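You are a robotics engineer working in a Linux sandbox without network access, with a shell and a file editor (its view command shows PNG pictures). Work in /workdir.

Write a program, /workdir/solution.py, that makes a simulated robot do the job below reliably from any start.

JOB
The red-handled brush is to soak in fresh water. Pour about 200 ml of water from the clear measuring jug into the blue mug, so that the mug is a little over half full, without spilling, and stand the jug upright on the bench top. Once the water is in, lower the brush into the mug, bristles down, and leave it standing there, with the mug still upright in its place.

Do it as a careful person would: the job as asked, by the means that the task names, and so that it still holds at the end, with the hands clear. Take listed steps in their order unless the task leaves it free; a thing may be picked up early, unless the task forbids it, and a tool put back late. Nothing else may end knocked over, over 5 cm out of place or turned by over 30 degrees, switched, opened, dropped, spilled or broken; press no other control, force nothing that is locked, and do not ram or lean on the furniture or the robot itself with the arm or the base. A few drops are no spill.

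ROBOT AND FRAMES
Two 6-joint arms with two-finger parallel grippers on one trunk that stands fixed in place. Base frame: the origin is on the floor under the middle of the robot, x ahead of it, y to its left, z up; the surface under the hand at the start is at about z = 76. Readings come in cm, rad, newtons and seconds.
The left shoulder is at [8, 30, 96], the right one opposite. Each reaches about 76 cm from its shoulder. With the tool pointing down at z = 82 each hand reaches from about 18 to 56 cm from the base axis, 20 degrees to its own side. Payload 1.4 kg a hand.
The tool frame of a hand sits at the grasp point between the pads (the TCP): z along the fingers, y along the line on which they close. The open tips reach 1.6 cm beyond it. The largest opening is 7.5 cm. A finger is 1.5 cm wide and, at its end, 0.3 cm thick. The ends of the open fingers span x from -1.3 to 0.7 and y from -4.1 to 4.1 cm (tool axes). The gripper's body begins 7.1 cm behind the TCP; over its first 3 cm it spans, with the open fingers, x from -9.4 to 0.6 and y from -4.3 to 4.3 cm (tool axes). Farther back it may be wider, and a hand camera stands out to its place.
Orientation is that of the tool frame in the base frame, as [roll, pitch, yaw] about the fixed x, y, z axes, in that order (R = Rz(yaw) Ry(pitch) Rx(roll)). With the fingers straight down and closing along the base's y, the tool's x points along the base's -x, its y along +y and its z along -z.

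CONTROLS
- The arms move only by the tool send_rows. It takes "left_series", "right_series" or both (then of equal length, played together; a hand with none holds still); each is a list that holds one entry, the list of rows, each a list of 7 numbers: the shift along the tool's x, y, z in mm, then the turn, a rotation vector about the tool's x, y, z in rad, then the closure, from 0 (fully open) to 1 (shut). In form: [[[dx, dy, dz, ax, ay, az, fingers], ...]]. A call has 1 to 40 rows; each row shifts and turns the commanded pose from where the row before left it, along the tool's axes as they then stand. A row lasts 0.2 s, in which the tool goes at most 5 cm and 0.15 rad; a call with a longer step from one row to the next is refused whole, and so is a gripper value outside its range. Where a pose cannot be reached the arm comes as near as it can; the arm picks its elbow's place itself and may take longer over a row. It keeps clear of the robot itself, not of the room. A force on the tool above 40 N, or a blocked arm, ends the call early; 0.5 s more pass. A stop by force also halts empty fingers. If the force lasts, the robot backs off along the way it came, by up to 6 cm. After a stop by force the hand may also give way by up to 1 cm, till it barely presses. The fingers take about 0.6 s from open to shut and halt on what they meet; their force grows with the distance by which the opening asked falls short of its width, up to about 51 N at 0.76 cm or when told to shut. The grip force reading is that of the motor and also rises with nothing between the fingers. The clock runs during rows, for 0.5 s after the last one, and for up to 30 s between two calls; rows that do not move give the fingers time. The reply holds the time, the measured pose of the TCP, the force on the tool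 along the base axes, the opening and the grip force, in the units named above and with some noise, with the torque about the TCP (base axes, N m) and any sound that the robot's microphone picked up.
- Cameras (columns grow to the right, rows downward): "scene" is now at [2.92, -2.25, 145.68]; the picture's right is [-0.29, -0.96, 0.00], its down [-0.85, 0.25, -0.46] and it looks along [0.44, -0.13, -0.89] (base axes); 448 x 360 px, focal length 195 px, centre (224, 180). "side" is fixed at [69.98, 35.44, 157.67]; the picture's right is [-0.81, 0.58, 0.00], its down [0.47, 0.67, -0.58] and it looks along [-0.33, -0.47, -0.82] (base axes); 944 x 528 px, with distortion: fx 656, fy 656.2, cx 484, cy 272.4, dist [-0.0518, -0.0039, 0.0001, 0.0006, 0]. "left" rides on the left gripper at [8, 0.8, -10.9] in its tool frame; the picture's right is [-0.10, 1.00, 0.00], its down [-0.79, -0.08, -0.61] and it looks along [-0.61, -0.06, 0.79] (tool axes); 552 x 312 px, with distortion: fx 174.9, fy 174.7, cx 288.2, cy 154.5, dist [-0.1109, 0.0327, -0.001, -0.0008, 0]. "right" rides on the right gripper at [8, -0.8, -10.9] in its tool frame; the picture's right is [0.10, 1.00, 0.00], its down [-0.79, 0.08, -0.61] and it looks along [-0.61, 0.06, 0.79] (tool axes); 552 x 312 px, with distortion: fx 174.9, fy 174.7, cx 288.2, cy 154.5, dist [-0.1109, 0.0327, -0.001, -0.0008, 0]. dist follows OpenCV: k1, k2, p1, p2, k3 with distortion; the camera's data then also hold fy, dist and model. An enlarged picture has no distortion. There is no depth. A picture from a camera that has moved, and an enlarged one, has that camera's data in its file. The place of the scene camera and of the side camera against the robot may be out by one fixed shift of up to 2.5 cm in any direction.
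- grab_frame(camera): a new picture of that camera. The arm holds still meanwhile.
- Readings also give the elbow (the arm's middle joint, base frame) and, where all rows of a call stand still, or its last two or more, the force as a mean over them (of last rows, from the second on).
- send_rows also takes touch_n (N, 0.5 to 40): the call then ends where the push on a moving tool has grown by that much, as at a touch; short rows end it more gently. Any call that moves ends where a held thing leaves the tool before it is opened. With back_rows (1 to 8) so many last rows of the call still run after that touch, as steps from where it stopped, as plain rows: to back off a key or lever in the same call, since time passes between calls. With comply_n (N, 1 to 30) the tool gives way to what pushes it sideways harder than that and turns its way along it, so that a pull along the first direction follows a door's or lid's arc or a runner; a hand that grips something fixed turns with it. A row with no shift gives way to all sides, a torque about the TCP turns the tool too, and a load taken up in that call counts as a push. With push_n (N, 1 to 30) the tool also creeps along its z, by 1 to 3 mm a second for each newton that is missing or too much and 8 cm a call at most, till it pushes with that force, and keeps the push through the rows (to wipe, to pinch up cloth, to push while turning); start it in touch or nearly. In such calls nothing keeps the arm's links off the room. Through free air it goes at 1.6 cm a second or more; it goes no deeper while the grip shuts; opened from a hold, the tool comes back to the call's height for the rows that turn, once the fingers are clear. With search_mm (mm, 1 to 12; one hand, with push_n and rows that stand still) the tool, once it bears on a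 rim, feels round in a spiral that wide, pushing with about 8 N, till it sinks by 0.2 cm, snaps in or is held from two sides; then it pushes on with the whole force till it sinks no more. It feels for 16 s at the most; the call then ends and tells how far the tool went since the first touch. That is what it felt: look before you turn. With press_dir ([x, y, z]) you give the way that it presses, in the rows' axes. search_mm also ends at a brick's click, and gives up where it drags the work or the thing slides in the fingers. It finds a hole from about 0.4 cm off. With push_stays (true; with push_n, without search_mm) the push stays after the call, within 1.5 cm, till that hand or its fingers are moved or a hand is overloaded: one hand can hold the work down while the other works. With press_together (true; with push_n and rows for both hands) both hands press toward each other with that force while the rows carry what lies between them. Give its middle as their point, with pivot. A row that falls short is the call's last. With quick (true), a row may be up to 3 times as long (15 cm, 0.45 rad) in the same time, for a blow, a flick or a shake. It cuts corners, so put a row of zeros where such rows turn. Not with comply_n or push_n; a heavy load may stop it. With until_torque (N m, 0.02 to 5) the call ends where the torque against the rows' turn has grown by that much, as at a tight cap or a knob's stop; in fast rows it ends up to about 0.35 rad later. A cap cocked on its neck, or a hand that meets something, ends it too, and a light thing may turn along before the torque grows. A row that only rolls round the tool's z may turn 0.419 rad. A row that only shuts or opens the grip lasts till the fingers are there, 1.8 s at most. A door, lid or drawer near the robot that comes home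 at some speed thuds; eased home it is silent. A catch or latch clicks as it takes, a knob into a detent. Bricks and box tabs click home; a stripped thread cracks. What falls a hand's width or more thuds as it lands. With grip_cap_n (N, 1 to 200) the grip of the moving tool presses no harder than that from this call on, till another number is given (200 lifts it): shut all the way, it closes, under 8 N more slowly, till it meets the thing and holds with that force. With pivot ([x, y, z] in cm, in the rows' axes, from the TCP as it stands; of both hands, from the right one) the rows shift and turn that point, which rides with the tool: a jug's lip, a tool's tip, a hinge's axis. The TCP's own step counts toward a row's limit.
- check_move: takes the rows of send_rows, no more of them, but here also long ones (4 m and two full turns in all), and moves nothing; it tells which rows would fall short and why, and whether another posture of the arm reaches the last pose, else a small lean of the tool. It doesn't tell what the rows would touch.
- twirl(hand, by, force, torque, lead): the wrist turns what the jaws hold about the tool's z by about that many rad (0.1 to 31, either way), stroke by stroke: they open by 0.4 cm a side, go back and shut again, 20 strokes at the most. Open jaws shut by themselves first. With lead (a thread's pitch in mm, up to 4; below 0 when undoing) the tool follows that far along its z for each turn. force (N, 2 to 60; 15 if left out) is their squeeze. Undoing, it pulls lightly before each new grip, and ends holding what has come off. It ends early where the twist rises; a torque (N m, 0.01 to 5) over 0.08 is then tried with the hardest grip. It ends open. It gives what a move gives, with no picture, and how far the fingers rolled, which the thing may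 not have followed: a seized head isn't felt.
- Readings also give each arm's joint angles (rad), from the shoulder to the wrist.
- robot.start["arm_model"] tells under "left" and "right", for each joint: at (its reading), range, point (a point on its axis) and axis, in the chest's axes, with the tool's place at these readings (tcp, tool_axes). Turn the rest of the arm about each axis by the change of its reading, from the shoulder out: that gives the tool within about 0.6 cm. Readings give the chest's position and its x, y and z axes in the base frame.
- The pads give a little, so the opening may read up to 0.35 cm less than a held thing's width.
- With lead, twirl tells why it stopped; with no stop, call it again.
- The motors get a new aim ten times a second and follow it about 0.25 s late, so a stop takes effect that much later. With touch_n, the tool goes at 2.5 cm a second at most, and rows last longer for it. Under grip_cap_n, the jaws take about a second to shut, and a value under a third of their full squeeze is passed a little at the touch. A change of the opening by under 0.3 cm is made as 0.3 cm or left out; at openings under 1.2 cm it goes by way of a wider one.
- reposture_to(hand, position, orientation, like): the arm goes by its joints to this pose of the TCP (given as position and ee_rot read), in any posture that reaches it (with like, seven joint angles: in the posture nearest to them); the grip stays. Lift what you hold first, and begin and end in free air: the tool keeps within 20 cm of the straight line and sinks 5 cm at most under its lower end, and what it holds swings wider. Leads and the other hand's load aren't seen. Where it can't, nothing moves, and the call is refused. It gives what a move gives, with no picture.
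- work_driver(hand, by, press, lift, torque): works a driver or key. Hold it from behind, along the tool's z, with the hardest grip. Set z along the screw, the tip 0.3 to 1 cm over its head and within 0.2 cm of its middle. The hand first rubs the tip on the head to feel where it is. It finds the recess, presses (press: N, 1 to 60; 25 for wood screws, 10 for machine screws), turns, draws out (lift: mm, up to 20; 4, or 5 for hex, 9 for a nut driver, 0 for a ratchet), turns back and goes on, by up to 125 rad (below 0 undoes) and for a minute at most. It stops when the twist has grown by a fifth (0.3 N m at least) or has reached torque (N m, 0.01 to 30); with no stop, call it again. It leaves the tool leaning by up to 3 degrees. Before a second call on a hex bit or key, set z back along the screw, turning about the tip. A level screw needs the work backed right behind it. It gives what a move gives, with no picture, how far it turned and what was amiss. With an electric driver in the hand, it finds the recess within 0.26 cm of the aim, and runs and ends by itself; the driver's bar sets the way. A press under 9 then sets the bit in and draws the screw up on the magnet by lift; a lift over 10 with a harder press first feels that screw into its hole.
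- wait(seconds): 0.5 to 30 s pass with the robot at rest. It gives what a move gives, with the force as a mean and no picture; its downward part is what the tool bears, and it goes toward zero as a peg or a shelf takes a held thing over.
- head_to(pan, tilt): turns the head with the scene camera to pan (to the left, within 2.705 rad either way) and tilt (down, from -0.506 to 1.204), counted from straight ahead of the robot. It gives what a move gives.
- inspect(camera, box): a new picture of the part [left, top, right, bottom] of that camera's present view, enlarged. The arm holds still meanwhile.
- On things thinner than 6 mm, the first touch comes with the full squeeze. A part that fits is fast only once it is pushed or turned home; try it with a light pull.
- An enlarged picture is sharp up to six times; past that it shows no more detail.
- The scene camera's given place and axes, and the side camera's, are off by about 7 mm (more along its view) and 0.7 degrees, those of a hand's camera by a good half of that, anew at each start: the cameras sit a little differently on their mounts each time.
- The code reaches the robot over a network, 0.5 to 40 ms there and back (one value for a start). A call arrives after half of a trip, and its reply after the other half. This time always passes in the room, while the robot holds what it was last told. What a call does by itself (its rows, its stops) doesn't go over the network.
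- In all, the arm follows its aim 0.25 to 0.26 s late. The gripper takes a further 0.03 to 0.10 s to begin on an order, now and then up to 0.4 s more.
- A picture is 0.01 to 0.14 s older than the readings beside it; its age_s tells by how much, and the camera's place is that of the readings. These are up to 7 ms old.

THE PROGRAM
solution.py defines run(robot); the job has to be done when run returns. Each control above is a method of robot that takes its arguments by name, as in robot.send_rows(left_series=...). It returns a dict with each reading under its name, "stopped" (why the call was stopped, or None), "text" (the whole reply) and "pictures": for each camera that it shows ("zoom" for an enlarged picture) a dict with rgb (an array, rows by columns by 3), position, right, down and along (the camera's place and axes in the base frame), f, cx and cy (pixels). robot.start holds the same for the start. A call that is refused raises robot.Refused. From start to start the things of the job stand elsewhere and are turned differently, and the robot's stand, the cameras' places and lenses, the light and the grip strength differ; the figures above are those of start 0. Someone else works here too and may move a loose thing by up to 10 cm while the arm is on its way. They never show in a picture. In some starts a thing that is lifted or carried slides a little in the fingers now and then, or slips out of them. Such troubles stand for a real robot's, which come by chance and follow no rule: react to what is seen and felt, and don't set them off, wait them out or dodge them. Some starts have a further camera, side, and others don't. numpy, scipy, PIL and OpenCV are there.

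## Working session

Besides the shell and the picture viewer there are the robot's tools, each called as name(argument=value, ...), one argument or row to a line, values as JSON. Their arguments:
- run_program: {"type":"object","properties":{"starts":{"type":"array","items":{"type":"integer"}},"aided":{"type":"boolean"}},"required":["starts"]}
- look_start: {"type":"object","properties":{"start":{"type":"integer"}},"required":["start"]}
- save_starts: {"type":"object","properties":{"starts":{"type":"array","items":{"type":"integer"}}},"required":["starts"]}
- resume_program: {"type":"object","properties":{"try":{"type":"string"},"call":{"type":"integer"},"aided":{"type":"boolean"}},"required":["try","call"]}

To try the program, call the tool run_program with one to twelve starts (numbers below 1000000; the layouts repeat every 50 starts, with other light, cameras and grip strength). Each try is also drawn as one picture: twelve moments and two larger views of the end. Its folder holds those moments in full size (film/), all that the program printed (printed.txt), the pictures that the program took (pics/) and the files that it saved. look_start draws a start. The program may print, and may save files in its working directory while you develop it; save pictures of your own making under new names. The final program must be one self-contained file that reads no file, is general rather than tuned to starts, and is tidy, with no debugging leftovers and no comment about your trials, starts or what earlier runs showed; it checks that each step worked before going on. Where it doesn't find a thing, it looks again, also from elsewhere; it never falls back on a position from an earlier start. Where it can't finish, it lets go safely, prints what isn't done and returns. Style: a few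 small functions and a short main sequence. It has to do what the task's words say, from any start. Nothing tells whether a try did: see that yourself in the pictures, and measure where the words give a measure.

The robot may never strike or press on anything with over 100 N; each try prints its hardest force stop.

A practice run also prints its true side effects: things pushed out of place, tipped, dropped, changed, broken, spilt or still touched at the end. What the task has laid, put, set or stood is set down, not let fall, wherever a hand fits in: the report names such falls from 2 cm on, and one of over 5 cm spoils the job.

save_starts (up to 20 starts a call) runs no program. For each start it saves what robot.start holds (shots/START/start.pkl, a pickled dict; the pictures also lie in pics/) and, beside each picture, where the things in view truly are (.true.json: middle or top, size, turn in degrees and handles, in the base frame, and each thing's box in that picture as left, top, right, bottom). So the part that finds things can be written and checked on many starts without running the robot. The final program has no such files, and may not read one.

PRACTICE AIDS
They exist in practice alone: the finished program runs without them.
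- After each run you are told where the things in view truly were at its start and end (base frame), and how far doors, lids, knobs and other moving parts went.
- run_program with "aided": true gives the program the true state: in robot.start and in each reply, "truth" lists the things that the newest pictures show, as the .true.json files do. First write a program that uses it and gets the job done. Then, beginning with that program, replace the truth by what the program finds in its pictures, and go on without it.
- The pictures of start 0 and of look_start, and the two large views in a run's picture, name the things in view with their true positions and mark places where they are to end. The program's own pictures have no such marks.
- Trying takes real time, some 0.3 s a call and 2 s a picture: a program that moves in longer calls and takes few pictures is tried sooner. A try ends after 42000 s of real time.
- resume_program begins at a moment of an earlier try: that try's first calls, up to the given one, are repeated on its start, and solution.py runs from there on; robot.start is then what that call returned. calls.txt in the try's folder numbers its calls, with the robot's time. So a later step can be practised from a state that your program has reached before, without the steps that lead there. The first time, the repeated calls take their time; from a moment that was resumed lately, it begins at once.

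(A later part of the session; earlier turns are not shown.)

```bash
cd /workdir; cat > summ.py <<'E'
import json,pickle,glob,sys,os,numpy as np
def load(s):
    d=pickle.load(open(f'shots/{s}/start.pkl','rb'))
    th={}
    for f in glob.glob(f'shots/{s}/pics/*.true.json'):
        for t in json.load(open(f))['things']: th[t['name']]=t
    return d,th
if __name__=='__main__':
  for s in sorted(int(x) for x in os.listdir('shots')):
    d,th=load(s)
    j,m,b,t=[th.get(n) for n in('measuring jug','mug','dusting brush','wooden bench top')]
    f=lambda o:'%5.1f %5.1f %4d'%(o['centre'][0],o['centre'][1],o['yaw']) if o else None
    print(s,'side' in d['pictures'],'| jug',f(j),'| mug',f(m),'| brush',f(b),'| bench',t['top'][:2],'| R',np.round(d['right_position']),'L',np.round(d['left_position']), j['size'],m['size'])
E
python3 summ.py
```

```text
0 True | jug  48.2 -16.4   23 | mug  58.1   1.5 -159 | brush  53.0  12.0 -180 | bench [73.0, 25.0] | R [ 40. -30.  88.] L [40. 30. 89.] [17.3, 12.0, 14.5] [11.6, 7.8, 9.5]
1 True | jug  58.1 -24.3  163 | mug  50.9   1.7  135 | brush  48.0  17.0 -180 | bench [68.0, 30.0] | R [ 39. -30.  88.] L [40. 30. 89.] [17.3, 12.0, 14.5] [11.6, 7.8, 9.5]
2 True | jug  44.0 -11.9   62 | mug  62.6   4.5  119 | brush  53.0  17.0 -180 | bench [73.0, 30.0] | R [ 40. -30.  88.] L [40. 30. 88.] [17.3, 12.0, 14.5] [11.6, 7.8, 9.5]
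3 True | jug  60.8 -21.0   88 | mug  60.1   2.9   35 | brush  58.5  18.2 -176 | bench [78.0, 35.0] | R [ 40. -30.  88.] L [40. 30. 88.] [17.3, 12.0, 14.5] [11.6, 7.8, 9.5]
4 True | jug  55.3 -14.7  143 | mug  49.7  11.3   88 | brush  41.0  16.0  -91 | bench [73.0, 35.0] | R [ 40. -30.  88.] L [40. 30. 88.] [17.3, 12.0, 14.5] [11.6, 7.8, 9.5]
5 True | jug  43.7 -19.6 -115 | mug  49.3   2.8 -152 | brush  53.0  17.0 -180 | bench [73.0, 30.0] | R [ 31. -30.  88.] L [40. 30. 88.] [17.3, 12.0, 14.5] [11.6, 7.8, 9.5]
6 True | jug  40.3 -27.9   17 | mug  61.5  -0.5  -73 | brush  39.3   1.2 -163 | bench [68.0, 25.0] | R [ 50. -30.  88.] L [39. 30. 89.] [17.3, 12.0, 14.5] [11.6, 7.8, 9.5]
7 True | jug  48.4 -25.9 -142 | mug  69.9   8.8  171 | brush  53.1   5.2  -75 | bench [78.0, 30.0] | R [ 31. -30.  88.] L [40. 30. 88.] [17.3, 12.0, 14.5] [11.6, 7.8, 9.5]
8 True | jug  61.3 -19.5  166 | mug  55.8   9.2  102 | brush  53.0  22.0 -180 | bench [73.0, 35.0] | R [ 40. -30.  88.] L [39. 30. 89.] [17.3, 12.0, 14.5] [11.6, 7.8, 9.5]
9 True | jug  40.3 -10.5  102 | mug  62.8 -10.3  -85 | brush  48.0  12.0 -180 | bench [68.0, 25.0] | R [ 40. -30.  88.] L [40. 30. 89.] [17.3, 12.0, 14.5] [11.6, 7.8, 9.5]
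10 True | jug  59.8 -25.5  -37 | mug  64.3  -5.2 -141 | brush  48.4   7.3   -9 | bench [73.0, 25.0] | R [ 39. -30.  88.] L [40. 30. 88.] [17.3, 12.0, 14.5] [11.6, 7.8, 9.5]
11 True | jug  51.6 -21.9  151 | mug  66.0  -3.4  100 | brush  48.7   5.1  -42 | bench [73.0, 30.0] | R [ 40. -30.  88.] L [40. 30. 89.] [17.3, 12.0, 14.5] [11.6, 7.8, 9.5]
12 True | jug  52.6 -20.4   99 | mug  59.8   1.5  166 | brush  53.0  17.0 -180 | bench [73.0, 30.0] | R [ 40. -30.  88.] L [40. 30. 88.] [17.3, 12.0, 14.5] [11.6, 7.8, 9.5]
13 True | jug  37.2 -24.8  -30 | mug  40.8  -4.1 -127 | brush  48.0  12.0 -180 | bench [68.0, 25.0] | R [ 50. -30.  87.] L [40. 30. 88.] [17.3, 12.0, 14.5] [11.6, 7.8, 9.5]
14 True | jug  41.3 -15.1  129 | mug  52.8   4.5 -157 | brush  53.0  22.0 -180 | bench [73.0, 35.0] | R [ 40. -30.  88.] L [40. 30. 89.] [17.3, 12.0, 14.5] [11.6, 7.8, 9.5]
15 True | jug  57.5 -17.3 -158 | mug  53.9   6.7  139 | brush  53.0  22.0 -180 | bench [73.0, 35.0] | R [ 40. -30.  88.] L [40. 30. 88.] [17.3, 12.0, 14.5] [11.6, 7.8, 9.5]
16 True | jug  51.6 -22.8  -76 | mug  62.9  -1.4  151 | brush  39.6   9.2  -79 | bench [73.0, 25.0] | R [ 40. -30.  88.] L [40. 30. 89.] [17.3, 12.0, 14.5] [11.6, 7.8, 9.5]
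17 True | jug  68.9 -25.9  -89 | mug  64.4  -1.5  135 | brush  64.9  11.9   -3 | bench [78.0, 30.0] | R [ 40. -30.  88.] L [40. 30. 89.] [17.3, 12.0, 14.5] [11.6, 7.8, 9.5]
18 True | jug  57.9 -19.0   67 | mug  68.2  12.1  117 | brush  48.5  20.5   97 | bench [78.0, 35.0] | R [ 40. -30.  88.] L [40. 30. 88.] [17.3, 12.0, 14.5] [11.6, 7.8, 9.5]
19 True | jug  45.7 -18.8  -18 | mug  63.6  -5.8  169 | brush  53.0  12.0 -180 | bench [73.0, 25.0] | R [ 40. -30.  89.] L [40. 30. 89.] [17.3, 12.0, 14.5] [11.6, 7.8, 9.5]
20 True | jug  47.4 -23.9    1 | mug  59.7   6.3   30 | brush  51.6  17.8 -173 | bench [73.0, 35.0] | R [ 31. -30.  88.] L [40. 30. 88.] [17.3, 12.0, 14.5] [11.6, 7.8, 9.5]
21 True | jug  60.4 -24.3 -105 | mug  58.2  -3.9  -85 | brush  42.4  21.5  -89 | bench [73.0, 30.0] | R [ 40. -30.  88.] L [40. 30. 89.] [17.3, 12.0, 14.5] [11.6, 7.8, 9.5]
22 True | jug  61.6 -18.9  100 | mug  63.7   5.0   85 | brush  58.0  17.0 -180 | bench [78.0, 30.0] | R [ 40. -30.  88.] L [40. 30. 89.] [17.3, 12.0, 14.5] [11.6, 7.8, 9.5]
23 True | jug  52.5 -20.2  167 | mug  53.5  -0.5  114 | brush  53.0  12.0 -180 | bench [73.0, 25.0] | R [ 40. -30.  88.] L [40. 30. 89.] [17.3, 12.0, 14.5] [11.6, 7.8, 9.5]
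24 True | jug  43.6 -28.6   12 | mug  43.6  -7.6 -175 | brush  45.3   7.5  172 | bench [68.0, 25.0] | R [ 28. -58.  89.] L [40. 30. 88.] [17.3, 12.0, 14.5] [11.6, 7.8, 9.5]
25 True | jug  65.6 -13.9  -10 | mug  50.8   1.8   14 | brush  53.0  22.0 -180 | bench [73.0, 35.0] | R [ 40. -30.  88.] L [40. 30. 88.] [17.3, 12.0, 14.5] [11.6, 7.8, 9.5]
26 True | jug  48.3 -17.3  -22 | mug  67.2   6.1  109 | brush  39.4  12.9 -179 | bench [73.0, 30.0] | R [ 40. -30.  88.] L [40. 30. 89.] [17.3, 12.0, 14.5] [11.6, 7.8, 9.5]
27 True | jug  54.6 -16.7  -21 | mug  54.4   0.4   52 | brush  40.9  20.4   70 | bench [73.0, 30.0] | R [ 40. -30.  88.] L [40. 30. 89.] [17.3, 12.0, 14.5] [11.6, 7.8, 9.5]
28 True | jug  56.7 -18.4   32 | mug  59.0   1.3   59 | brush  53.0  17.0 -180 | bench [73.0, 30.0] | R [ 40. -30.  88.] L [40. 30. 89.] [17.3, 12.0, 14.5] [11.6, 7.8, 9.5]
29 True | jug  49.7 -14.2  -69 | mug  66.1   0.6 -120 | brush  58.0  17.0 -180 | bench [78.0, 30.0] | R [ 40. -30.  88.] L [40. 30. 89.] [17.3, 12.0, 14.5] [11.6, 7.8, 9.5]
30 True | jug  68.2 -17.5   88 | mug  56.2   7.0  111 | brush  44.8  17.8  -90 | bench [73.0, 30.0] | R [ 39. -30.  88.] L [40. 30. 89.] [17.3, 12.0, 14.5] [11.6, 7.8, 9.5]
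31 True | jug  60.9 -17.1   89 | mug  55.0   8.5  -17 | brush  37.4   8.1 -104 | bench [68.0, 30.0] | R [ 40. -30.  88.] L [40. 30. 88.] [17.3, 12.0, 14.5] [11.6, 7.8, 9.5]
32 True | jug  43.2 -15.4  -61 | mug  66.4   2.3   50 | brush  45.1  11.4 -143 | bench [73.0, 35.0] | R [ 40. -30.  88.] L [40. 30. 89.] [17.3, 12.0, 14.5] [11.6, 7.8, 9.5]
33 True | jug  61.5 -24.4   69 | mug  53.9   3.1  143 | brush  40.7  18.9   97 | bench [73.0, 30.0] | R [ 39. -30.  88.] L [40. 30. 89.] [17.3, 12.0, 14.5] [11.6, 7.8, 9.5]
34 True | jug  61.2 -22.7   53 | mug  65.1  -2.3  -47 | brush  53.0  17.0 -180 | bench [73.0, 30.0] | R [ 40. -30.  88.] L [40. 30. 89.] [17.3, 12.0, 14.5] [11.6, 7.8, 9.5]
35 True | jug  68.3 -22.9  -19 | mug  46.3   3.2  146 | brush  41.4  23.0  -94 | bench [73.0, 30.0] | R [ 40. -30.  88.] L [40. 30. 89.] [17.3, 12.0, 14.5] [11.6, 7.8, 9.5]
36 True | jug  42.6 -24.1   14 | mug  53.9  -5.1  -73 | brush  42.7  15.6   87 | bench [73.0, 25.0] | R [ 40. -30.  88.] L [40. 30. 89.] [17.3, 12.0, 14.5] [11.6, 7.8, 9.5]
37 True | jug  59.6 -19.2   14 | mug  51.6   1.1  -29 | brush  38.4  21.1  -96 | bench [68.0, 35.0] | R [ 39. -30.  88.] L [40. 30. 89.] [17.3, 12.0, 14.5] [11.6, 7.8, 9.5]
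38 True | jug  67.2 -25.7 -114 | mug  70.5   1.4  -61 | brush  50.1   1.4 -127 | bench [78.0, 25.0] | R [ 40. -30.  88.] L [40. 30. 89.] [17.3, 12.0, 14.5] [11.6, 7.8, 9.5]
39 True | jug  54.7 -20.6  152 | mug  62.0  10.4  176 | brush  39.5  15.5   19 | bench [68.0, 35.0] | R [ 40. -30.  88.] L [40. 30. 89.] [17.3, 12.0, 14.5] [11.6, 7.8, 9.5]
40 True | jug  51.4 -15.8 -145 | mug  52.8   5.3 -150 | brush  57.0  18.1    2 | bench [78.0, 35.0] | R [ 40. -30.  88.] L [40. 30. 89.] [17.3, 12.0, 14.5] [11.6, 7.8, 9.5]
41 True | jug  40.9 -16.3  120 | mug  51.2   4.2   83 | brush  53.0  17.0 -180 | bench [73.0, 30.0] | R [ 40. -30.  88.] L [40. 30. 89.] [17.3, 12.0, 14.5] [11.6, 7.8, 9.5]
42 True | jug  60.4 -18.9  141 | mug  71.2   8.4  -74 | brush  57.1   5.1  -84 | bench [78.0, 30.0] | R [ 40. -30.  88.] L [40. 30. 89.] [17.3, 12.0, 14.5] [11.6, 7.8, 9.5]
43 True | jug  62.1 -27.1   52 | mug  69.1  -4.9  138 | brush  51.4   1.4 -132 | bench [78.0, 25.0] | R [ 39. -30.  88.] L [40. 30. 89.] [17.3, 12.0, 14.5] [11.6, 7.8, 9.5]
44 True | jug  46.0 -14.0   67 | mug  65.9  -7.8  117 | brush  53.0  17.0 -180 | bench [73.0, 30.0] | R [ 40. -30.  88.] L [40. 30. 89.] [17.3, 12.0, 14.5] [11.6, 7.8, 9.5]
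45 True | jug  60.4 -27.2  103 | mug  55.0  -1.9   92 | brush  53.0  12.0 -180 | bench [73.0, 25.0] | R [ 40. -30.  88.] L [40. 30. 89.] [17.3, 12.0, 14.5] [11.6, 7.8, 9.5]
46 True | jug  52.5 -18.1   43 | mug  54.7   0.2 -105 | brush  44.0  15.1   84 | bench [73.0, 30.0] | R [ 40. -30.  88.] L [40. 30. 89.] [17.3, 12.0, 14.5] [11.6, 7.8, 9.5]
47 True | jug  56.8 -26.6 -126 | mug  61.8  -0.7  -40 | brush  44.5  11.3   80 | bench [78.0, 25.0] | R [ 40. -30.  88.] L [40. 30. 89.] [17.3, 12.0, 14.5] [11.6, 7.8, 9.5]
48 True | jug  51.3 -18.3 -141 | mug  60.2   2.4  -74 | brush  61.4  13.5 -177 | bench [78.0, 30.0] | R [ 40. -30.  88.] L [40. 30. 89.] [17.3, 12.0, 14.5] [11.6, 7.8, 9.5]
49 True | jug  53.5 -20.3  -70 | mug  60.2  -1.8  104 | brush  35.9  12.0 -113 | bench [68.0, 25.0] | R [ 40. -30.  88.] L [40. 30. 89.] [17.3, 12.0, 14.5] [11.6, 7.8, 9.5]
50 True | jug  48.2 -16.4   23 | mug  58.1   1.5 -159 | brush  53.0  12.0 -180 | bench [73.0, 25.0] | R [ 40. -30.  88.] L [40. 30. 89.] [17.3, 12.0, 14.5] [11.6, 7.8, 9.5]
51 True | jug  58.1 -24.3  163 | mug  50.9   1.7  135 | brush  48.0  17.0 -180 | bench [68.0, 30.0] | R [ 39. -30.  88.] L [40. 30. 89.] [17.3, 12.0, 14.5] [11.6, 7.8, 9.5]
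52 True | jug  44.0 -11.9   62 | mug  62.6   4.5  119 | brush  53.0  17.0 -180 | bench [73.0, 30.0] | R [ 40. -30.  88.] L [40. 30. 88.] [17.3, 12.0, 14.5] [11.6, 7.8, 9.5]
100 True | jug  48.2 -16.4   23 | mug  58.1   1.5 -159 | brush  53.0  12.0 -180 | bench [73.0, 25.0] | R [ 40. -30.  88.] L [40. 30. 89.] [17.3, 12.0, 14.5] [11.6, 7.8, 9.5]
101 True | jug  58.1 -24.3  163 | mug  50.9   1.7  135 | brush  48.0  17.0 -180 | bench [68.0, 30.0] | R [ 39. -30.  88.] L [40. 30. 89.] [17.3, 12.0, 14.5] [11.6, 7.8, 9.5]
1000 True | jug  48.2 -16.4   23 | mug  58.1   1.5 -159 | brush  53.0  12.0 -180 | bench [73.0, 25.0] | R [ 40. -30.  88.] L [40. 30. 89.] [17.3, 12.0, 14.5] [11.6, 7.8, 9.5]
5001 True | jug  58.1 -24.3  163 | mug  50.9   1.7  135 | brush  48.0  17.0 -180 | bench [68.0, 30.0] | R [ 39. -30.  88.] L [40. 30. 89.] [17.3, 12.0, 14.5] [11.6, 7.8, 9.5]
77777 True | jug  54.6 -16.7  -21 | mug  54.4   0.4   52 | brush  40.9  20.4   70 | bench [73.0, 30.0] | R [ 40. -30.  88.] L [40. 30. 88.] [17.3, 12.0, 14.5] [11.6, 7.8, 9.5]
```

```bash
cd /workdir; python3 -c "
from PIL import Image
import json
W=Image.new('RGB',(450*4,450*3))
k=0
for i in range(30):
    th={t['name']:t for t in json.load(open(f'shots/{i}/pics/000_side.true.json'))['things']}
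    if 'measuring jug' not in th or 'box' not in th['measuring jug']: continue
    l,t,r,b=th['measuring jug']['box']; cx,cy=(l+r)/2,(t+b)/2
    im=Image.open(f'shots/{i}/pics/000_side.png').crop((cx-90,cy-90,cx+90,cy+90)).resize((450,450),Image.BICUBIC)
    W.paste(im,(450*(k%4),450*(k//4))); k+=1
    if k==12: break
W.save('pics/m1.png')"
```

```text
(no output)
```

View /workdir/pics/m1.png

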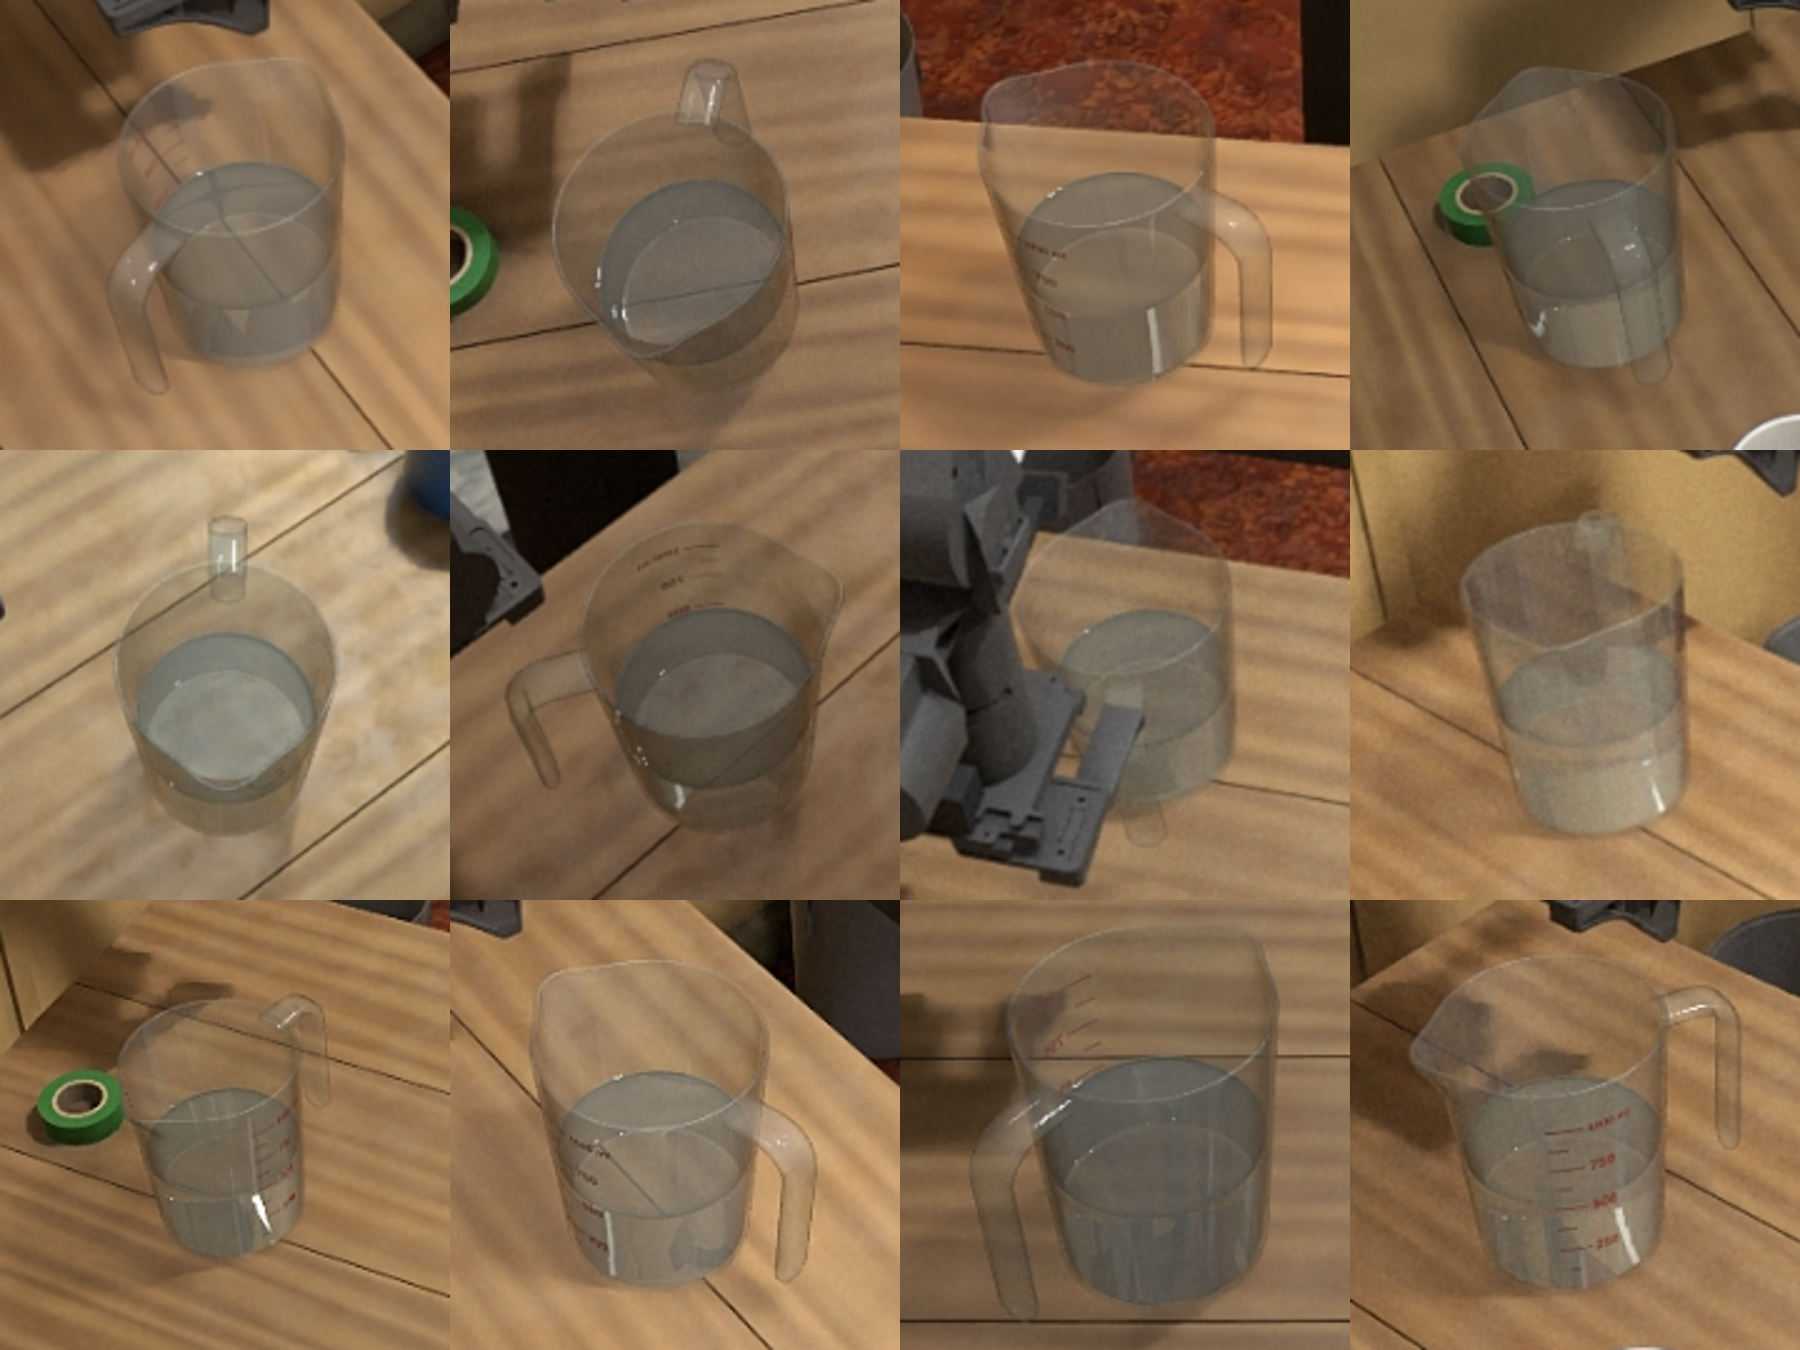

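```bash
cd /workdir; cat > solution.py <<'E'
import numpy as np, pickle, json, time
from scipy.spatial.transform import Rotation as Rot
def proj(p,X):
    d=np.array(X)-p['position']; z=d@p['along']
    return p['cx']+p['f']*(d@p['right'])/z, p['cy']+p['f']*(d@p['down'])/z
def run(robot):
    s=robot.start
    print([a for a in dir(robot) if not a.startswith('_')])
    th={t['name']:t for t in s['truth']} if isinstance(s['truth'],list) else s['truth']
    print(json.dumps(s['truth'])[:900])
    p=s['pictures']['scene']
    for n in('measuring jug','mug','dusting brush'):
        u,v=proj(p,th[n]['centre'])
        r=robot.inspect(camera='scene',box=[int(u-37),int(v-30),int(u+37),int(v+30)])
        z=r['pictures']['zoom']; print({a:(b.shape if a=='rgb' else b) for a,b in z.items()}, list(r.keys()))
    print(r['text'])
    r=robot.send_rows(right_series=[[[0,0,-20,0,0,0,0]]*5])
    print(r['text'], list(r['pictures']))
    for i in range(3):
        r=robot.send_rows(right_series=[[[0,0,0,0,0,0,0]]*2])
        print(r['time'],r['right_position'],r['right_ee_rot'],r['right_wrist_force'])
    r=robot.send_rows(right_series=[[[0,0,0,0,0.1,0,0]]*15])
    print(r['text'])
    r=robot.send_rows(right_series=[[[0,0,0,0,-0.1,0,0]]*15])
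    print(r['text'])
    r=robot.check_move(right_series=[[[-400,0,0,0,0,0,0]]])
    print(r['text'])
    r=robot.reposture_to(hand='left',position=[55,30,105],orientation=[np.pi,-np.pi/2+0.01,np.pi])
    print(r['text'])
    r=robot.head_to(pan=0.4,tilt=0.8)
    print(r['text'], list(r['pictures']))
    p=robot.grab_frame(camera='scene')['pictures']['scene']
    u,v=proj(p,r['left_position'])
    r=robot.inspect(camera='scene',box=[int(u-70),int(v-40),int(u+50),int(v+60)])
    r=robot.inspect(camera='left',box=[180,60,400,280])
    z=r['pictures']['zoom']; print({a:(b.shape if a=='rgb' else b) for a,b in z.items()})
    r=robot.wait(seconds=1)
    print(r['text'])
E
```

```text
(no output)
```

run_program(
  starts=[0],
  aided=true,
)

```text
start 0: the program crashed; ended at 9 s after 11 calls; force stops 0; side effects: none; picture: runs/004_start0/film.png
truly, at the start (base frame, cm): measuring jug middle [48.2, -16.4, 83.2], turned 23.0 degrees; mug middle [58.1, 1.5, 80.7], turned -159.0 degrees; wooden bench top top [73.0, 25.0, 76.0], turned -90.0 degrees; dusting brush middle [53.0, 12.0, 76.8], turned -180.0 degrees; insulating tape middle [59.0, -45.0, 76.9], turned -90.0 degrees; right bench drawer middle [50.4, -11.0, 63.6], slid to 0.0 (shut 0.0, open 34.0); left bench drawer middle [50.4, 61.0, 63.6], slid to 0.0 (shut 0.0, open 34.0); swing knob middle [76.5, 51.5, 95.5], slid to 0.0 (shut 0.0, open 0.8); white fan head middle [80.5, 44.0, 92.0], turned -152.0 degrees; white guard nut middle [80.5, 44.0, 84.6], turned -152.0 degrees; rear fan guard middle [80.5, 44.0, 80.9], turned -152.0 degrees; motor shaft middle [80.5, 44.0, 80.6], turned to 0.0 degrees (shut 0.0, open 360.0); black speed dial middle [84.0, 26.5, 91.8], turned to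 0.0 degrees (shut 0.0, open 135.0)
truly, at the end (base frame, cm): measuring jug middle [48.2, -16.4, 83.2], turned 23.0 degrees; mug middle [58.1, 1.5, 80.7], turned -159.0 degrees; wooden bench top top [73.0, 25.0, 76.0], turned -90.0 degrees; dusting brush middle [53.0, 12.0, 76.8], turned -180.0 degrees; insulating tape middle [59.0, -45.0, 76.9], turned -90.0 degrees; left bench drawer middle [50.4, 61.0, 63.6], slid to 0.0 (shut 0.0, open 34.0); right bench drawer middle [50.4, -11.0, 63.6], slid to 0.0 (shut 0.0, open 34.0); swing knob middle [76.5, 51.5, 95.5], slid to 0.0 (shut 0.0, open 0.8); white fan head middle [80.5, 44.0, 92.0], turned -152.0 degrees; white guard nut middle [80.5, 44.0, 84.6], turned -152.0 degrees; rear fan guard middle [80.5, 44.0, 80.9], turned -152.0 degrees; motor shaft middle [80.5, 44.0, 80.6], turned to 0.0 degrees (shut 0.0, open 360.0); black speed dial middle [84.0, 26.5, 91.8], turned to 0.0 degrees (shut 0.0, open 135.0)
truly, parts that move: right bench drawer slides from 0 (shut) to 340 (open) mm: 0 at the start, 0 to 0 on the way, 0 at the end; left bench drawer slides from 0 (shut) to 340 (open) mm: 0 at the start, 0 to 0 on the way, 0 at the end; swing knob slides from 0 (shut) to 8 (open) mm: 0 at the start, 0 to 0 on the way, 0 at the end; motor shaft turns from 0 (shut) to 360 (open) degrees: 0 at the start, 0 to 0 on the way, 0 at the end; black speed dial turns from 0 (shut) to 135 (open) degrees: 0 at the start, 0 to 0 on the way, 0 at the end
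98.27] [3.135, -0.009, 3.142] [0.1, 1.0, -1.2]
4.5 [39.59, -30.23, 98.27] [3.135, -0.009, 3.142] [-1.7, 0.5, -2.2]
time: 5.5
left_position: [39.77, 29.95, 88.55]
left_ee_rot: [3.135, 0.005, 3.133]
left_wrist_force: [-0.5, -0.2, 0.6]
left_moment: [-0.02, -0.01, -0.03]
left_gripper_width: 7.51
left_finger_force: 0.1
left_joint angles: [0.005, 0.464, 0.0, 1.627, 1.045, 1.578, -0.003]
left_elbow: [19.78, 29.9, 119.61]
right_position: [39.53, -30.2, 98.65]
right_ee_rot: [3.135, -0.077, 3.14]
right_wrist_force: [-4.8, 0.1, -2.8]
right_moment: [-0.01, -0.01, -0.02]
right_gripper_width: 7.51
right_finger_force: 0.1
right_joint angles: [-0.009, 0.503, 0.0, 1.185, 1.531, 1.564, -0.007]
right_elbow: [20.7, -30.11, 119.08]
right hand out of reach, approached as far as the arm can: row 2 (row 2: joint 4 at its end (1 is at the shoulder); short by 0.2 cm and 0.105 rad)
right joints allow a turn about the tool's z of: [2.094, -2.094]
chest position: [0.0, 0.0, 96.01]
chest axes: [[1.0, 0.0, 0.0], [0.0, 1.0, 0.0], [0.0, 0.0, 1.0]]
head pan, tilt: [-0.29, 1.098]
time: 9.1
left_position: [39.77, 29.95, 88.55]
left_ee_rot: [3.135, 0.005, 3.133]
left_wrist_force: [-0.5, -0.5, -0.1]
left_moment: [0.04, 0.0, -0.01]
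left_gripper_width: 7.51
left_finger_force: 0.1
left_joint angles: [0.005, 0.464, 0.0, 1.627, 1.045, 1.578, -0.003]
left_elbow: [19.78, 29.9, 119.61]
right_position: [39.6, -30.18, 98.48]
right_ee_rot: [3.119, 1.417, 3.124]
right_wrist_force: [0.4, 0.1, 3.9]
right_moment: [0.05, 0.1, 0.01]
right_gripper_width: 7.51
right_finger_force: 0.1
right_joint angles: [-0.016, -0.539, 0.0, 2.854, -0.59, 1.55, 0.0]
right_elbow: [-5.5, -29.81, 118.7]
right joints allow a turn about the tool's z of: [2.094, -2.094]
chest position: [0.0, 0.0, 96.01]
chest axes: [[1.0, 0.0, 0.0], [0.0, 1.0, 0.0], [0.0, 0.0, 1.0]]
head pan, tilt: [-0.29, 1.098]
every row is in reach
Traceback (most recent call last):
  File "solution.py", line 28, in run
    r=robot.reposture_to(hand='left',position=[55,30,105],orientation=[np.pi,-np.pi/2+0.01,np.pi])
Refused: it found no way there; nothing moved
```

```bash
cd /workdir; ls runs/004_start0 runs/004_start0/pics runs/004_start0/film; head -c 4500 runs/004_start0/printed.txt; cat runs/004_start0/calls.txt; python3 -c "
from PIL import Image
import glob
f=sorted(glob.glob('runs/004_start0/pics/*zoom*.png'))
ims=[Image.open(x) for x in f]; print([i.size for i in ims])
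W=Image.new('RGB',(sum(i.width for i in ims),max(i.height for i in ims)))
x=0
for i in ims: W.paste(i,(x,0)); x+=i.width
W.save('pics/m1.png')"
```

```text
runs/004_start0:
calls.txt
film
film.png
pics
printed.txt
solution.py

runs/004_start0/film:
00_0s.png
01_0s.png
02_0s.png
03_5s.png
04_5s.png
05_5s.png
06_5s.png
07_5s.png
08_5s.png
09_9s.png
10_9s.png
11_9s.png

runs/004_start0/pics:
000_left.json
000_left.png
000_right.json
000_right.png
000_scene.json
000_scene.png
000_side.json
000_side.png
001_zoom.json
001_zoom.png
002_zoom.json
002_zoom.png
003_zoom.json
003_zoom.png
['Refused', 'start']
[{"name": "measuring jug", "centre": [48.2, -16.4, 83.2], "size": [17.3, 12.0, 14.5], "yaw": 23.0, "tilt": 0, "foot_top_z": [76.0, 90.5], "handles": [[55.7, -13.3, 84.0]]}, {"name": "mug", "centre": [58.1, 1.5, 80.7], "size": [11.6, 7.8, 9.5], "yaw": -159.0, "tilt": 0, "foot_top_z": [76.0, 85.5], "handles": [[53.1, -0.4, 81.5]]}, {"name": "wooden bench top", "top": [73.0, 25.0, 76.0], "size": [156.0, 86.0], "yaw": -90.0}, {"name": "dusting brush", "centre": [53.0, 12.0, 76.8], "size": [22.0, 5.1, 1.7], "yaw": -180.0, "tilt": 0, "foot_top_z": [76.0, 77.7], "handles": [[59.4, 12.0, 76.8]]}, {"name": "insulating tape", "centre": [59.0, -45.0, 76.9], "size": [6.2, 6.2, 1.9], "yaw": -90.0, "tilt": 0, "foot_top_z": [76.0, 77.9]}, {"name": "right bench drawer", "centre": [50.4, -11.0, 63.6], "handles": [[27.6, -11.0, 66.0]], "moves": "slides", "axis": [-1.0, 0.0, 0.0], "now": 0.0, "shut_open": 
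{'position': array([  2.92,  -2.25, 145.68]), 'right': array([-0.2859, -0.9583,  0.    ]), 'down': array([-0.8529,  0.2544, -0.4559]), 'along': array([ 0.4369, -0.1303, -0.89  ]), 'f': 1172.1, 'cx': 218.0, 'cy': 390.0, 'age_s': 0.096, 'rgb': (360, 448, 3)} ['stopped', 'text', '6.00 times; it has an f, cx and cy of its own', 'truth', 'pictures']
{'position': array([  2.92,  -2.25, 145.68]), 'right': array([-0.2859, -0.9583,  0.    ]), 'down': array([-0.8529,  0.2544, -0.4559]), 'along': array([ 0.4369, -0.1303, -0.89  ]), 'f': 1172.1, 'cx': 506.0, 'cy': 420.0, 'age_s': 0.103, 'rgb': (360, 448, 3)} ['stopped', 'text', '6.00 times; it has an f, cx and cy of its own', 'truth', 'pictures']
{'position': array([  2.92,  -2.25, 145.68]), 'right': array([-0.2859, -0.9583,  0.    ]), 'down': array([-0.8529,  0.2544, -0.4559]), 'along': array([ 0.4369, -0.1303, -0.89  ]), 'f': 1172.1, 'cx': 632.0, 'cy': 294.0, 'age_s': 0.11, 'rgb': (360, 448, 3)} ['stopped', 'text', '6.00 times; it has an f, cx and cy of its own', 'truth', 'pictures']
6.00 times; it has an f, cx and cy of its own
time: 1.7
left_position: [39.77, 29.95, 88.55]
left_ee_rot: [3.135, 0.005, 3.133]
left_wrist_force: [-0.3, 0.3, 0.3]
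left_moment: [0.04, 0.01, 0.0]
left_gripper_width: 7.51
left_finger_force: 0.0
left_joint angles: [0.005, 0.464, 0.0, 1.627, 1.045, 1.578, -0.003]
left_elbow: [19.78, 29.9, 119.61]
right_position: [39.57, -30.22, 98.25]
right_ee_rot: [3.135, -0.009, 3.142]
right_wrist_force: [-3.0, 0.4, -2.8]
right_moment: [-0.03, -0.05, -0.05]
right_gripper_width: 7.51
right_finger_force: 0.1
right_joint angles: [-0.009, 0.433, 0.0, 1.29, 1.429, 1.564, -0.009]
right_elbow: [19.1, -30.09, 120.0]
right joints allow a turn about the tool's z of: [2.094, -2.094]
chest position: [0.0, 0.0, 96.01]
chest axes: [[1.0, 0.0, 0.0], [0.0, 1.0, 0.0], [0.0, 0.0, 1.0]]
head pan, tilt: [-0.29, 1.098] []
2.6 [39.58, -30.22, 98.26] [3.135, -0.009, 3.142] [-0.3, -0.2, -3.0]
3.6 [39.59, -30.22, 98.27] [3.135, -0.009, 3.142] [0.1, 1.0, -1.2]
4.5 [39.59, -30.23, 98.27] [3.135, -0.009, 3.142] [-1.7, 0.5, -2.2]
time: 5.5
left_position: [39.77, 29.95, 88.55]
left_ee_rot: [3.135, 0.005, 3.133]
left_wrist_force: [-0.5, -0.2, 0.6]
left_moment: [-0.02, -0.01, -0.03]
left_gripper_width: 7.51
left_finger_force: 0.1
left_joint angles: [0.005, 0.464, 0.0, 1.627, 1.045, 1.578, -0.003]
left_elbow: [19.78, 29.9, 119.61]
right_position: [39.53, -30.2, 98.65]
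right_ee_rot: [3.135, -0.077, 3.14]
right_wrist_force: [-4.8, 0.1, -2.8]
right_moment: [-0.01, -0.01, -0.02]
right_gripper_width: 7.51
right_finger_force: 0.1
right_joint angles: [-0.009, 0.503, 0.0, 1.185, 1.531, 1.564, -0.007]
right_elbow: [20.7, -30.11, 119.08]
right hand out of reach, approached as far as the arm can: row 2 (row 2: joint 4 at its end (1 is at the shoulder); short by 0.2 cm and 0.105 rad)
right joints allow a turn about the tool's z of: [2.094, -2.094]
chest position: [0.0, 0.0, 96.01]
chest axes: [[1.0, 0.0, 0.0], [0.0, 1.0, 0.0], [0.0, 0.0, 1.0]]
head pan, tilt: [-0.29, 1.098]
time: 9.1
left_position: [39.77, 29.95, 88.55]
left_ee_rot: [3.135, 0.005, 3.133]
left_wrist_force: [-0.5, -0.5, -0.1]
left_moment: [0.04, 0.0, -0.01]
left_gripper_width: 7.51
left_finger_force: 0.1
left_joint angles: [0.005, 0.464, 0.0, 1.627, 1.045, 1.578, -0.003]
left_elbow: [19.78, 29.9, 119.61]
right_position: [39.6, -30.18, 98.48]
right_ee_rot: [3.119, 1.417, 3.124]
right_wrist_force: [0.4, 0.1, 3.9]
right_moment: [0.05, 0.1, 0.01]
right_gripper_width: 7.51
right_finger_force: 0.1
right_joint angles: [-0.016, -0.539, 0.0, 2.854, -01 0.1 s inspect
2 0.1 s inspect
3 0.1 s inspect
4 1.7 s send_rows
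5 2.6 s send_rows
6 3.6 s send_rows
7 4.5 s send_rows
8 5.5 s send_rows
9 9.1 s send_rows
10 9.1 s check_move
[(448, 360), (448, 360), (448, 360)]
```

View /workdir/pics/m1.png

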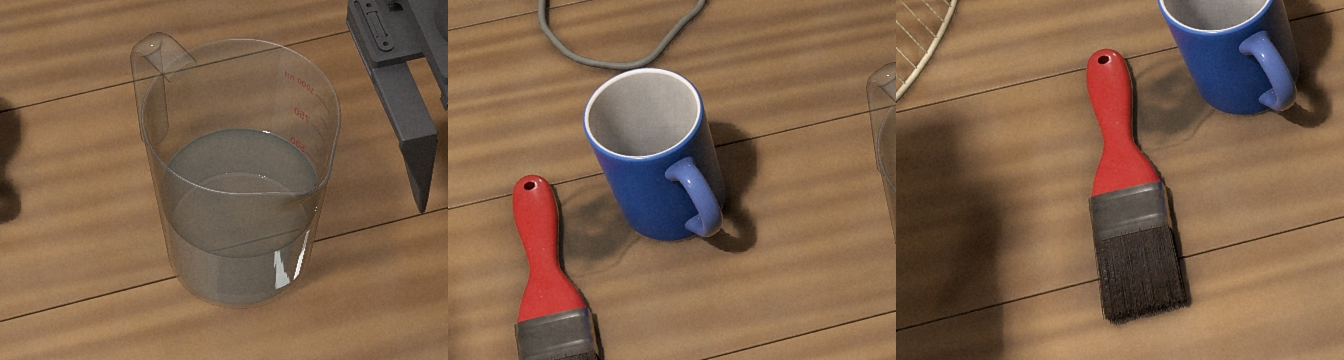

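```bash
mkdir -p /workdir/dev; cd /workdir; cat > dev/lib0.py <<'E'
import numpy as np, pickle, json, time, cv2
from scipy.spatial.transform import Rotation as Rot, Slerp
np.set_printoptions(precision=2,suppress=True,linewidth=200)
UP=np.array([0,0,1.]); rad=np.radians; deg=np.degrees
def rot(axis,a): return Rot.from_rotvec(np.array(axis,float)/np.linalg.norm(axis)*a).as_matrix()
def az(a): return np.array([np.cos(a),np.sin(a),0.])
def wrap(a): return (a+np.pi)%(2*np.pi)-np.pi
def pose(R,p):
    T=np.eye(4); T[:3,:3]=R; T[:3,3]=p; return T
def frame(z,y,p):
    z=np.array(z,float); z/=np.linalg.norm(z); y=np.array(y,float); y=y-z*(y@z); y/=np.linalg.norm(y)
    return pose(np.column_stack([np.cross(y,z),y,z]),p)
def shift(T,d):
    T=T.copy(); T[:3,3]+=d; return T
inv=np.linalg.inv
LO=np.array([-2.5,-1.536,0.035,-1.536,-1.536,-2.059]); HI=np.array([2.5,2.059,3.054,1.536,1.536,2.059])
def ik(T,side):
    x,y,z,p=T[:3,0],T[:3,1],T[:3,2],T[:3,3]
    W=p-4.35*x-16.66*z-[6,30*side,96]
    a=np.arctan2(W[1],W[0]); B=rot(UP,-a); x,z,W=B@x,B@z,B@W
    wy=np.arcsin(np.clip(z[1],-1,1)); ph=np.arctan2(z[0],z[2]); ph=ph+2*np.pi if ph<-1 else ph
    r,h=W[0]-2-7.38*np.sin(ph),W[2]-7.38*np.cos(ph)
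    c=(r*r+h*h-26.4**2-25.23**2)/(2*26.4*25.23)
    b=np.arccos(np.clip(c,-1,1))
    q2=np.arctan2(r,h)-np.arctan2(25.23*np.sin(b),26.4+25.23*np.cos(b)); q3=b+0.24
    y0=np.array([-np.sin(wy)*np.sin(ph),np.cos(wy),-np.sin(wy)*np.cos(ph)])
    q=np.array([a,q2,q3,ph-q2-q3,wy,np.arctan2(x@y0,x@np.cross(y0,z))])
    return q,min((q-LO).min(),(HI-q).min(),(51.63-np.hypot(r,h))/10)
def fk(q,side):
    a,q2,q3,q4,wy,ro=q; ph=q2+q3+q4
    d=lambda t:np.array([np.sin(t),0,np.cos(t)])
    W=[2,0,0]+26.4*d(q2)+25.23*d(q2+q3-.24)+7.38*d(ph)
    z=np.cos(wy)*d(ph)+[0,np.sin(wy),0]; y0=-np.sin(wy)*d(ph)+[0,np.cos(wy),0]
    x=np.cos(ro)*np.cross(y0,z)+np.sin(ro)*y0
    B=rot(UP,a)
    return pose(B@np.column_stack([x,np.cross(z,x),z]),B@(W+4.35*x+16.66*z)+[6,30*side,96])
class Arm:
    def __init__(s,robot,name):
        s.robot,s.name,s.side=robot,name,1 if name=='left' else -1
        s.read(robot.start); s.cmd=s.T.copy(); s.grip=0.
    def read(s,r):
        s.r=r; s.T=pose(Rot.from_euler('xyz',r[s.name+'_ee_rot']).as_matrix(),r[s.name+'_position'])
        s.width=r[s.name+'_gripper_width']; s.F=np.array(r[s.name+'_wrist_force']); s.M=np.array(r[s.name+'_moment'])
    def send(s,poses,**kw):
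        for i in range(0,len(poses),40):
            rows=[]
            for T in poses[i:i+40]:
                D=inv(s.cmd)@T; rows.append([*map(float,D[:3,3]*10),*map(float,Rot.from_matrix(D[:3,:3]).as_rotvec()),float(s.grip)]); s.cmd=T
            r=s.robot.send_rows(**{s.name+'_series':[rows]},**kw); s.read(r)
            if r['stopped'] or 'out of reach' in r['text']:
                print('STOP',r['stopped'],[l for l in r['text'].split('\n') if 'out of reach' in l]); s.cmd=s.T.copy(); return False
        return True
    def line(s,T,v=2.,w=.08,**kw):
        A=s.cmd; rv=Rot.from_matrix(T[:3,:3]@A[:3,:3].T).as_rotvec(); d=T[:3,3]-A[:3,3]
        n=int(np.ceil(1.5*max(np.linalg.norm(d)/v,np.linalg.norm(rv)/w,1)))
        u=np.arange(1,n+1)/n; u=u*u*(3-2*u)
        return s.send([pose(Rot.from_rotvec(rv*t).as_matrix()@A[:3,:3],A[:3,3]+d*t) for t in u],**kw)
    def joint(s,T,v=3.,w=.1,**kw):
        q0,_=ik(s.cmd,s.side); q1,m=ik(T,s.side)
        if m<0: print('margin',m,q1)
        P=[fk(q0+(q1-q0)*t,s.side) for t in np.linspace(0,1,21)]
        c=max(max(np.linalg.norm(b[:3,3]-a[:3,3])/v,Rot.from_matrix(a[:3,:3].T@b[:3,:3]).magnitude()/w) for a,b in zip(P,P[1:]))*20
        n=int(np.ceil(1.5*max(c,1))); u=np.arange(1,n+1)/n; u=u*u*(3-2*u)
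        return s.send([fk(q0+(q1-q0)*t,s.side) for t in u],**kw)
    def settle(s,T,n=2):
        for i in range(n):
            E=pose(T[:3,:3]@s.T[:3,:3].T@s.cmd[:3,:3],s.cmd[:3,3]+T[:3,3]-s.T[:3,3])
            if np.linalg.norm(T[:3,3]-s.T[:3,3])<.2 and Rot.from_matrix(T[:3,:3]@s.T[:3,:3].T).magnitude()<.015: break
            s.line(E)
    def close(s,g,**kw):
        s.grip=g; s.send([s.cmd]*1,**kw)
    def err(s): return s.T[:3,3]-s.cmd[:3,3], deg(Rot.from_matrix(s.T[:3,:3]@s.cmd[:3,:3].T).as_rotvec())
def proj(p,X):
    d=np.atleast_2d(X)-p['position']; z=d@p['along']; x,y=d@p['right']/z,d@p['down']/z
    if p.get('dist') is not None:
        k1,k2,p1,p2,k3=p['dist']; r2=x*x+y*y; k=1+k1*r2+k2*r2*r2+k3*r2**3
        x,y=x*k+2*p1*x*y+p2*(r2+2*x*x),y*k+p1*(r2+2*y*y)+2*p2*x*y
    return np.column_stack([p['cx']+p['f']*x,p['cy']+p.get('fy',p['f'])*y])
def zoom(robot,cam,p,X,size):
    u,v=proj(p,X)[0]; H,W=p['rgb'].shape[:2]; h=size/2*p['f']/((np.array(X)-p['position'])@p['along']); w=h*W/H
    box=[int(max(0,u-w)),int(max(0,v-h)),int(min(W,u+w)),int(min(H,v+h))]
    return robot.inspect(camera=cam,box=box)
def truth(r): return {t['name']:t for t in r['truth']}
E
cat > dev/e1.py <<'E'
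def run(robot):
    s=robot.start; th=truth(s)
    L,R=Arm(robot,'left'),Arm(robot,'right')
    for A in(L,R):
        q,m=ik(A.T,A.side); print(q,m,s[A.name+'_joint angles'],np.abs(fk(q,A.side)-A.T).max())
    R.joint(frame([.6,0,-1],[0,1,0],[35,-36,110])); print(R.err())
    L.joint(frame([1,0,-.0],[0,1,0],[50,30,105])); print(L.err(),ik(L.T,1)[0],L.r['left_joint angles'])
    for n,sz in(('measuring jug',20),('mug',14),('dusting brush',22)):
        zoom(robot,'side',s['pictures']['side'],th[n]['centre'],sz)
    r=robot.head_to(pan=0.3,tilt=0.8); print(r['time'])
    p=robot.grab_frame(camera='scene')['pictures']['scene']
    zoom(robot,'scene',p,L.T[:3,3]-6*L.T[:3,2],22)
    L.line(frame([1,0,-.0],[0,0,1],[50,30,105])); print(L.err())
    zoom(robot,'scene',p,L.T[:3,3]-6*L.T[:3,2],22)
    L.close(1)
    L.joint(frame([1,-1,-.0],[1,1,0],[55,10,110])); print(L.err())
    zoom(robot,'side',s['pictures']['side'],L.T[:3,3]-6*L.T[:3,2],22)
    L.joint(frame([1,-1,-.0],[0,0,1],[55,10,110])); print(L.err())
    zoom(robot,'side',s['pictures']['side'],L.T[:3,3]-6*L.T[:3,2],22)
    robot.grab_frame(camera='left')
E
cat > mk.sh <<'E'
#!/bin/sh
cd /workdir/dev; cat "$@" > ../solution.py
E
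chmod +x mk.sh; ./mk.sh lib0.py e1.py
cat > mont.py <<'E'
import sys,glob
from PIL import Image
def mont(files,cols,w,out='pics/m1.png'):
    ims=[Image.open(f).convert('RGB') if isinstance(f,str) else Image.fromarray(f) for f in files]
    ims=[i.resize((w,round(i.height*w/i.width)),Image.LANCZOS) for i in ims]
    rows=[ims[i:i+cols] for i in range(0,len(ims),cols)]
    W=Image.new('RGB',(w*cols,sum(max(i.height for i in r) for r in rows))); y=0
    for r in rows:
        for k,i in enumerate(r): W.paste(i,(k*w,y))
        y+=max(i.height for i in r)
    W.save('/workdir/'+out)
if __name__=='__main__': mont(sys.argv[3:],int(sys.argv[1]),int(sys.argv[2]))
E
```

```text
(no output)
```

run_program(
  starts=[2],
  aided=true,
)

```text
start 2: the program ran to its end; ended at 29 s after 16 calls; force stops 0; side effects: none; picture: runs/005_start2/film.png
truly, at the start (base frame, cm): measuring jug middle [44.0, -11.9, 83.2], turned 62.0 degrees; mug middle [62.6, 4.5, 80.7], turned 119.0 degrees; wooden bench top top [73.0, 30.0, 76.0], turned -90.0 degrees; dusting brush middle [53.0, 17.0, 76.8], turned -180.0 degrees; insulating tape middle [59.0, -40.0, 76.9], turned -90.0 degrees; right bench drawer middle [50.4, -6.0, 63.6], slid to 0.0 (shut 0.0, open 34.0); black speed dial middle [84.0, 31.5, 91.8], turned to 0.0 degrees (shut 0.0, open 135.0); left bench drawer middle [50.4, 66.0, 63.6], slid to 0.0 (shut 0.0, open 34.0)
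truly, at the end (base frame, cm): measuring jug middle [44.0, -11.9, 83.2], turned 62.0 degrees; mug middle [62.6, 4.5, 80.7], turned 119.0 degrees; wooden bench top top [73.0, 30.0, 76.0], turned -90.0 degrees; dusting brush middle [53.0, 17.0, 76.8], turned -180.0 degrees; black speed dial middle [84.0, 31.5, 91.8], turned to 0.0 degrees (shut 0.0, open 135.0); insulating tape middle [59.0, -40.0, 76.9], turned -90.0 degrees; grey motor lead middle [86.0, 38.7, 100.9]; round fan neck middle [87.3, 36.1, 91.8], turned -152.0 degrees; white neck cover middle [92.0, 27.4, 91.8], turned -152.0 degrees
truly, parts that move: right bench drawer slides from 0 (shut) to 340 (open) mm: 0 at the start, 0 to 0 on the way, 0 at the end; black speed dial turns from 0 (shut) to 135 (open) degrees: 0 at the start, 0 to 0 on the way, 0 at the end; left bench drawer slides from 0 (shut) to 340 (open) mm: 0 at the start, 0 to 0 on the way, 0 at the end; swing knob slides from 0 (shut) to 8 (open) mm: 0 at the start, 0 to 0 on the way, 0 at the end; neck bracket turns from 0 (shut) to 35 (open) degrees: -0 at the start, -0 to -0 on the way, -0 at the end; motor shaft turns from 0 (shut) to 360 (open) degrees: 0 at the start, 0 to 0 on the way, 0 at the end
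[0.   0.46 1.63 1.05 0.01 0.  ] 0.4870856902979068 [-0.003, 0.468, 0.0, 1.627, 1.051, 1.576, -0.005] 1.4210854715202004e-14
[ 0.    0.47  1.63  1.04 -0.01 -0.01] 0.49348208351580936 [0.002, 0.468, 0.0, 1.628, 1.044, 1.576, -0.005] 7.105427357601002e-15
(array([ 0.15, -0.05, -0.37]), array([ 0.03,  0.54, -0.02]))
(array([ 0.17,  0.05, -0.18]), array([-0.09,  0.61,  0.17])) [ 0.   -0.14  2.48 -0.76  0.   -0.  ] [-0.002, -0.138, 0.0, 2.475, -0.757, 1.573, 0.002]
9.8
(array([0.08, 0.14, 0.34]), array([-0.52, -0.5 , -0.22]))
(array([-0.16,  0.24,  0.1 ]), array([ 0.1 , -0.26,  0.08]))
(array([0.12, 0.1 , 0.24]), array([-0.36, -0.11, -0.08]))
```

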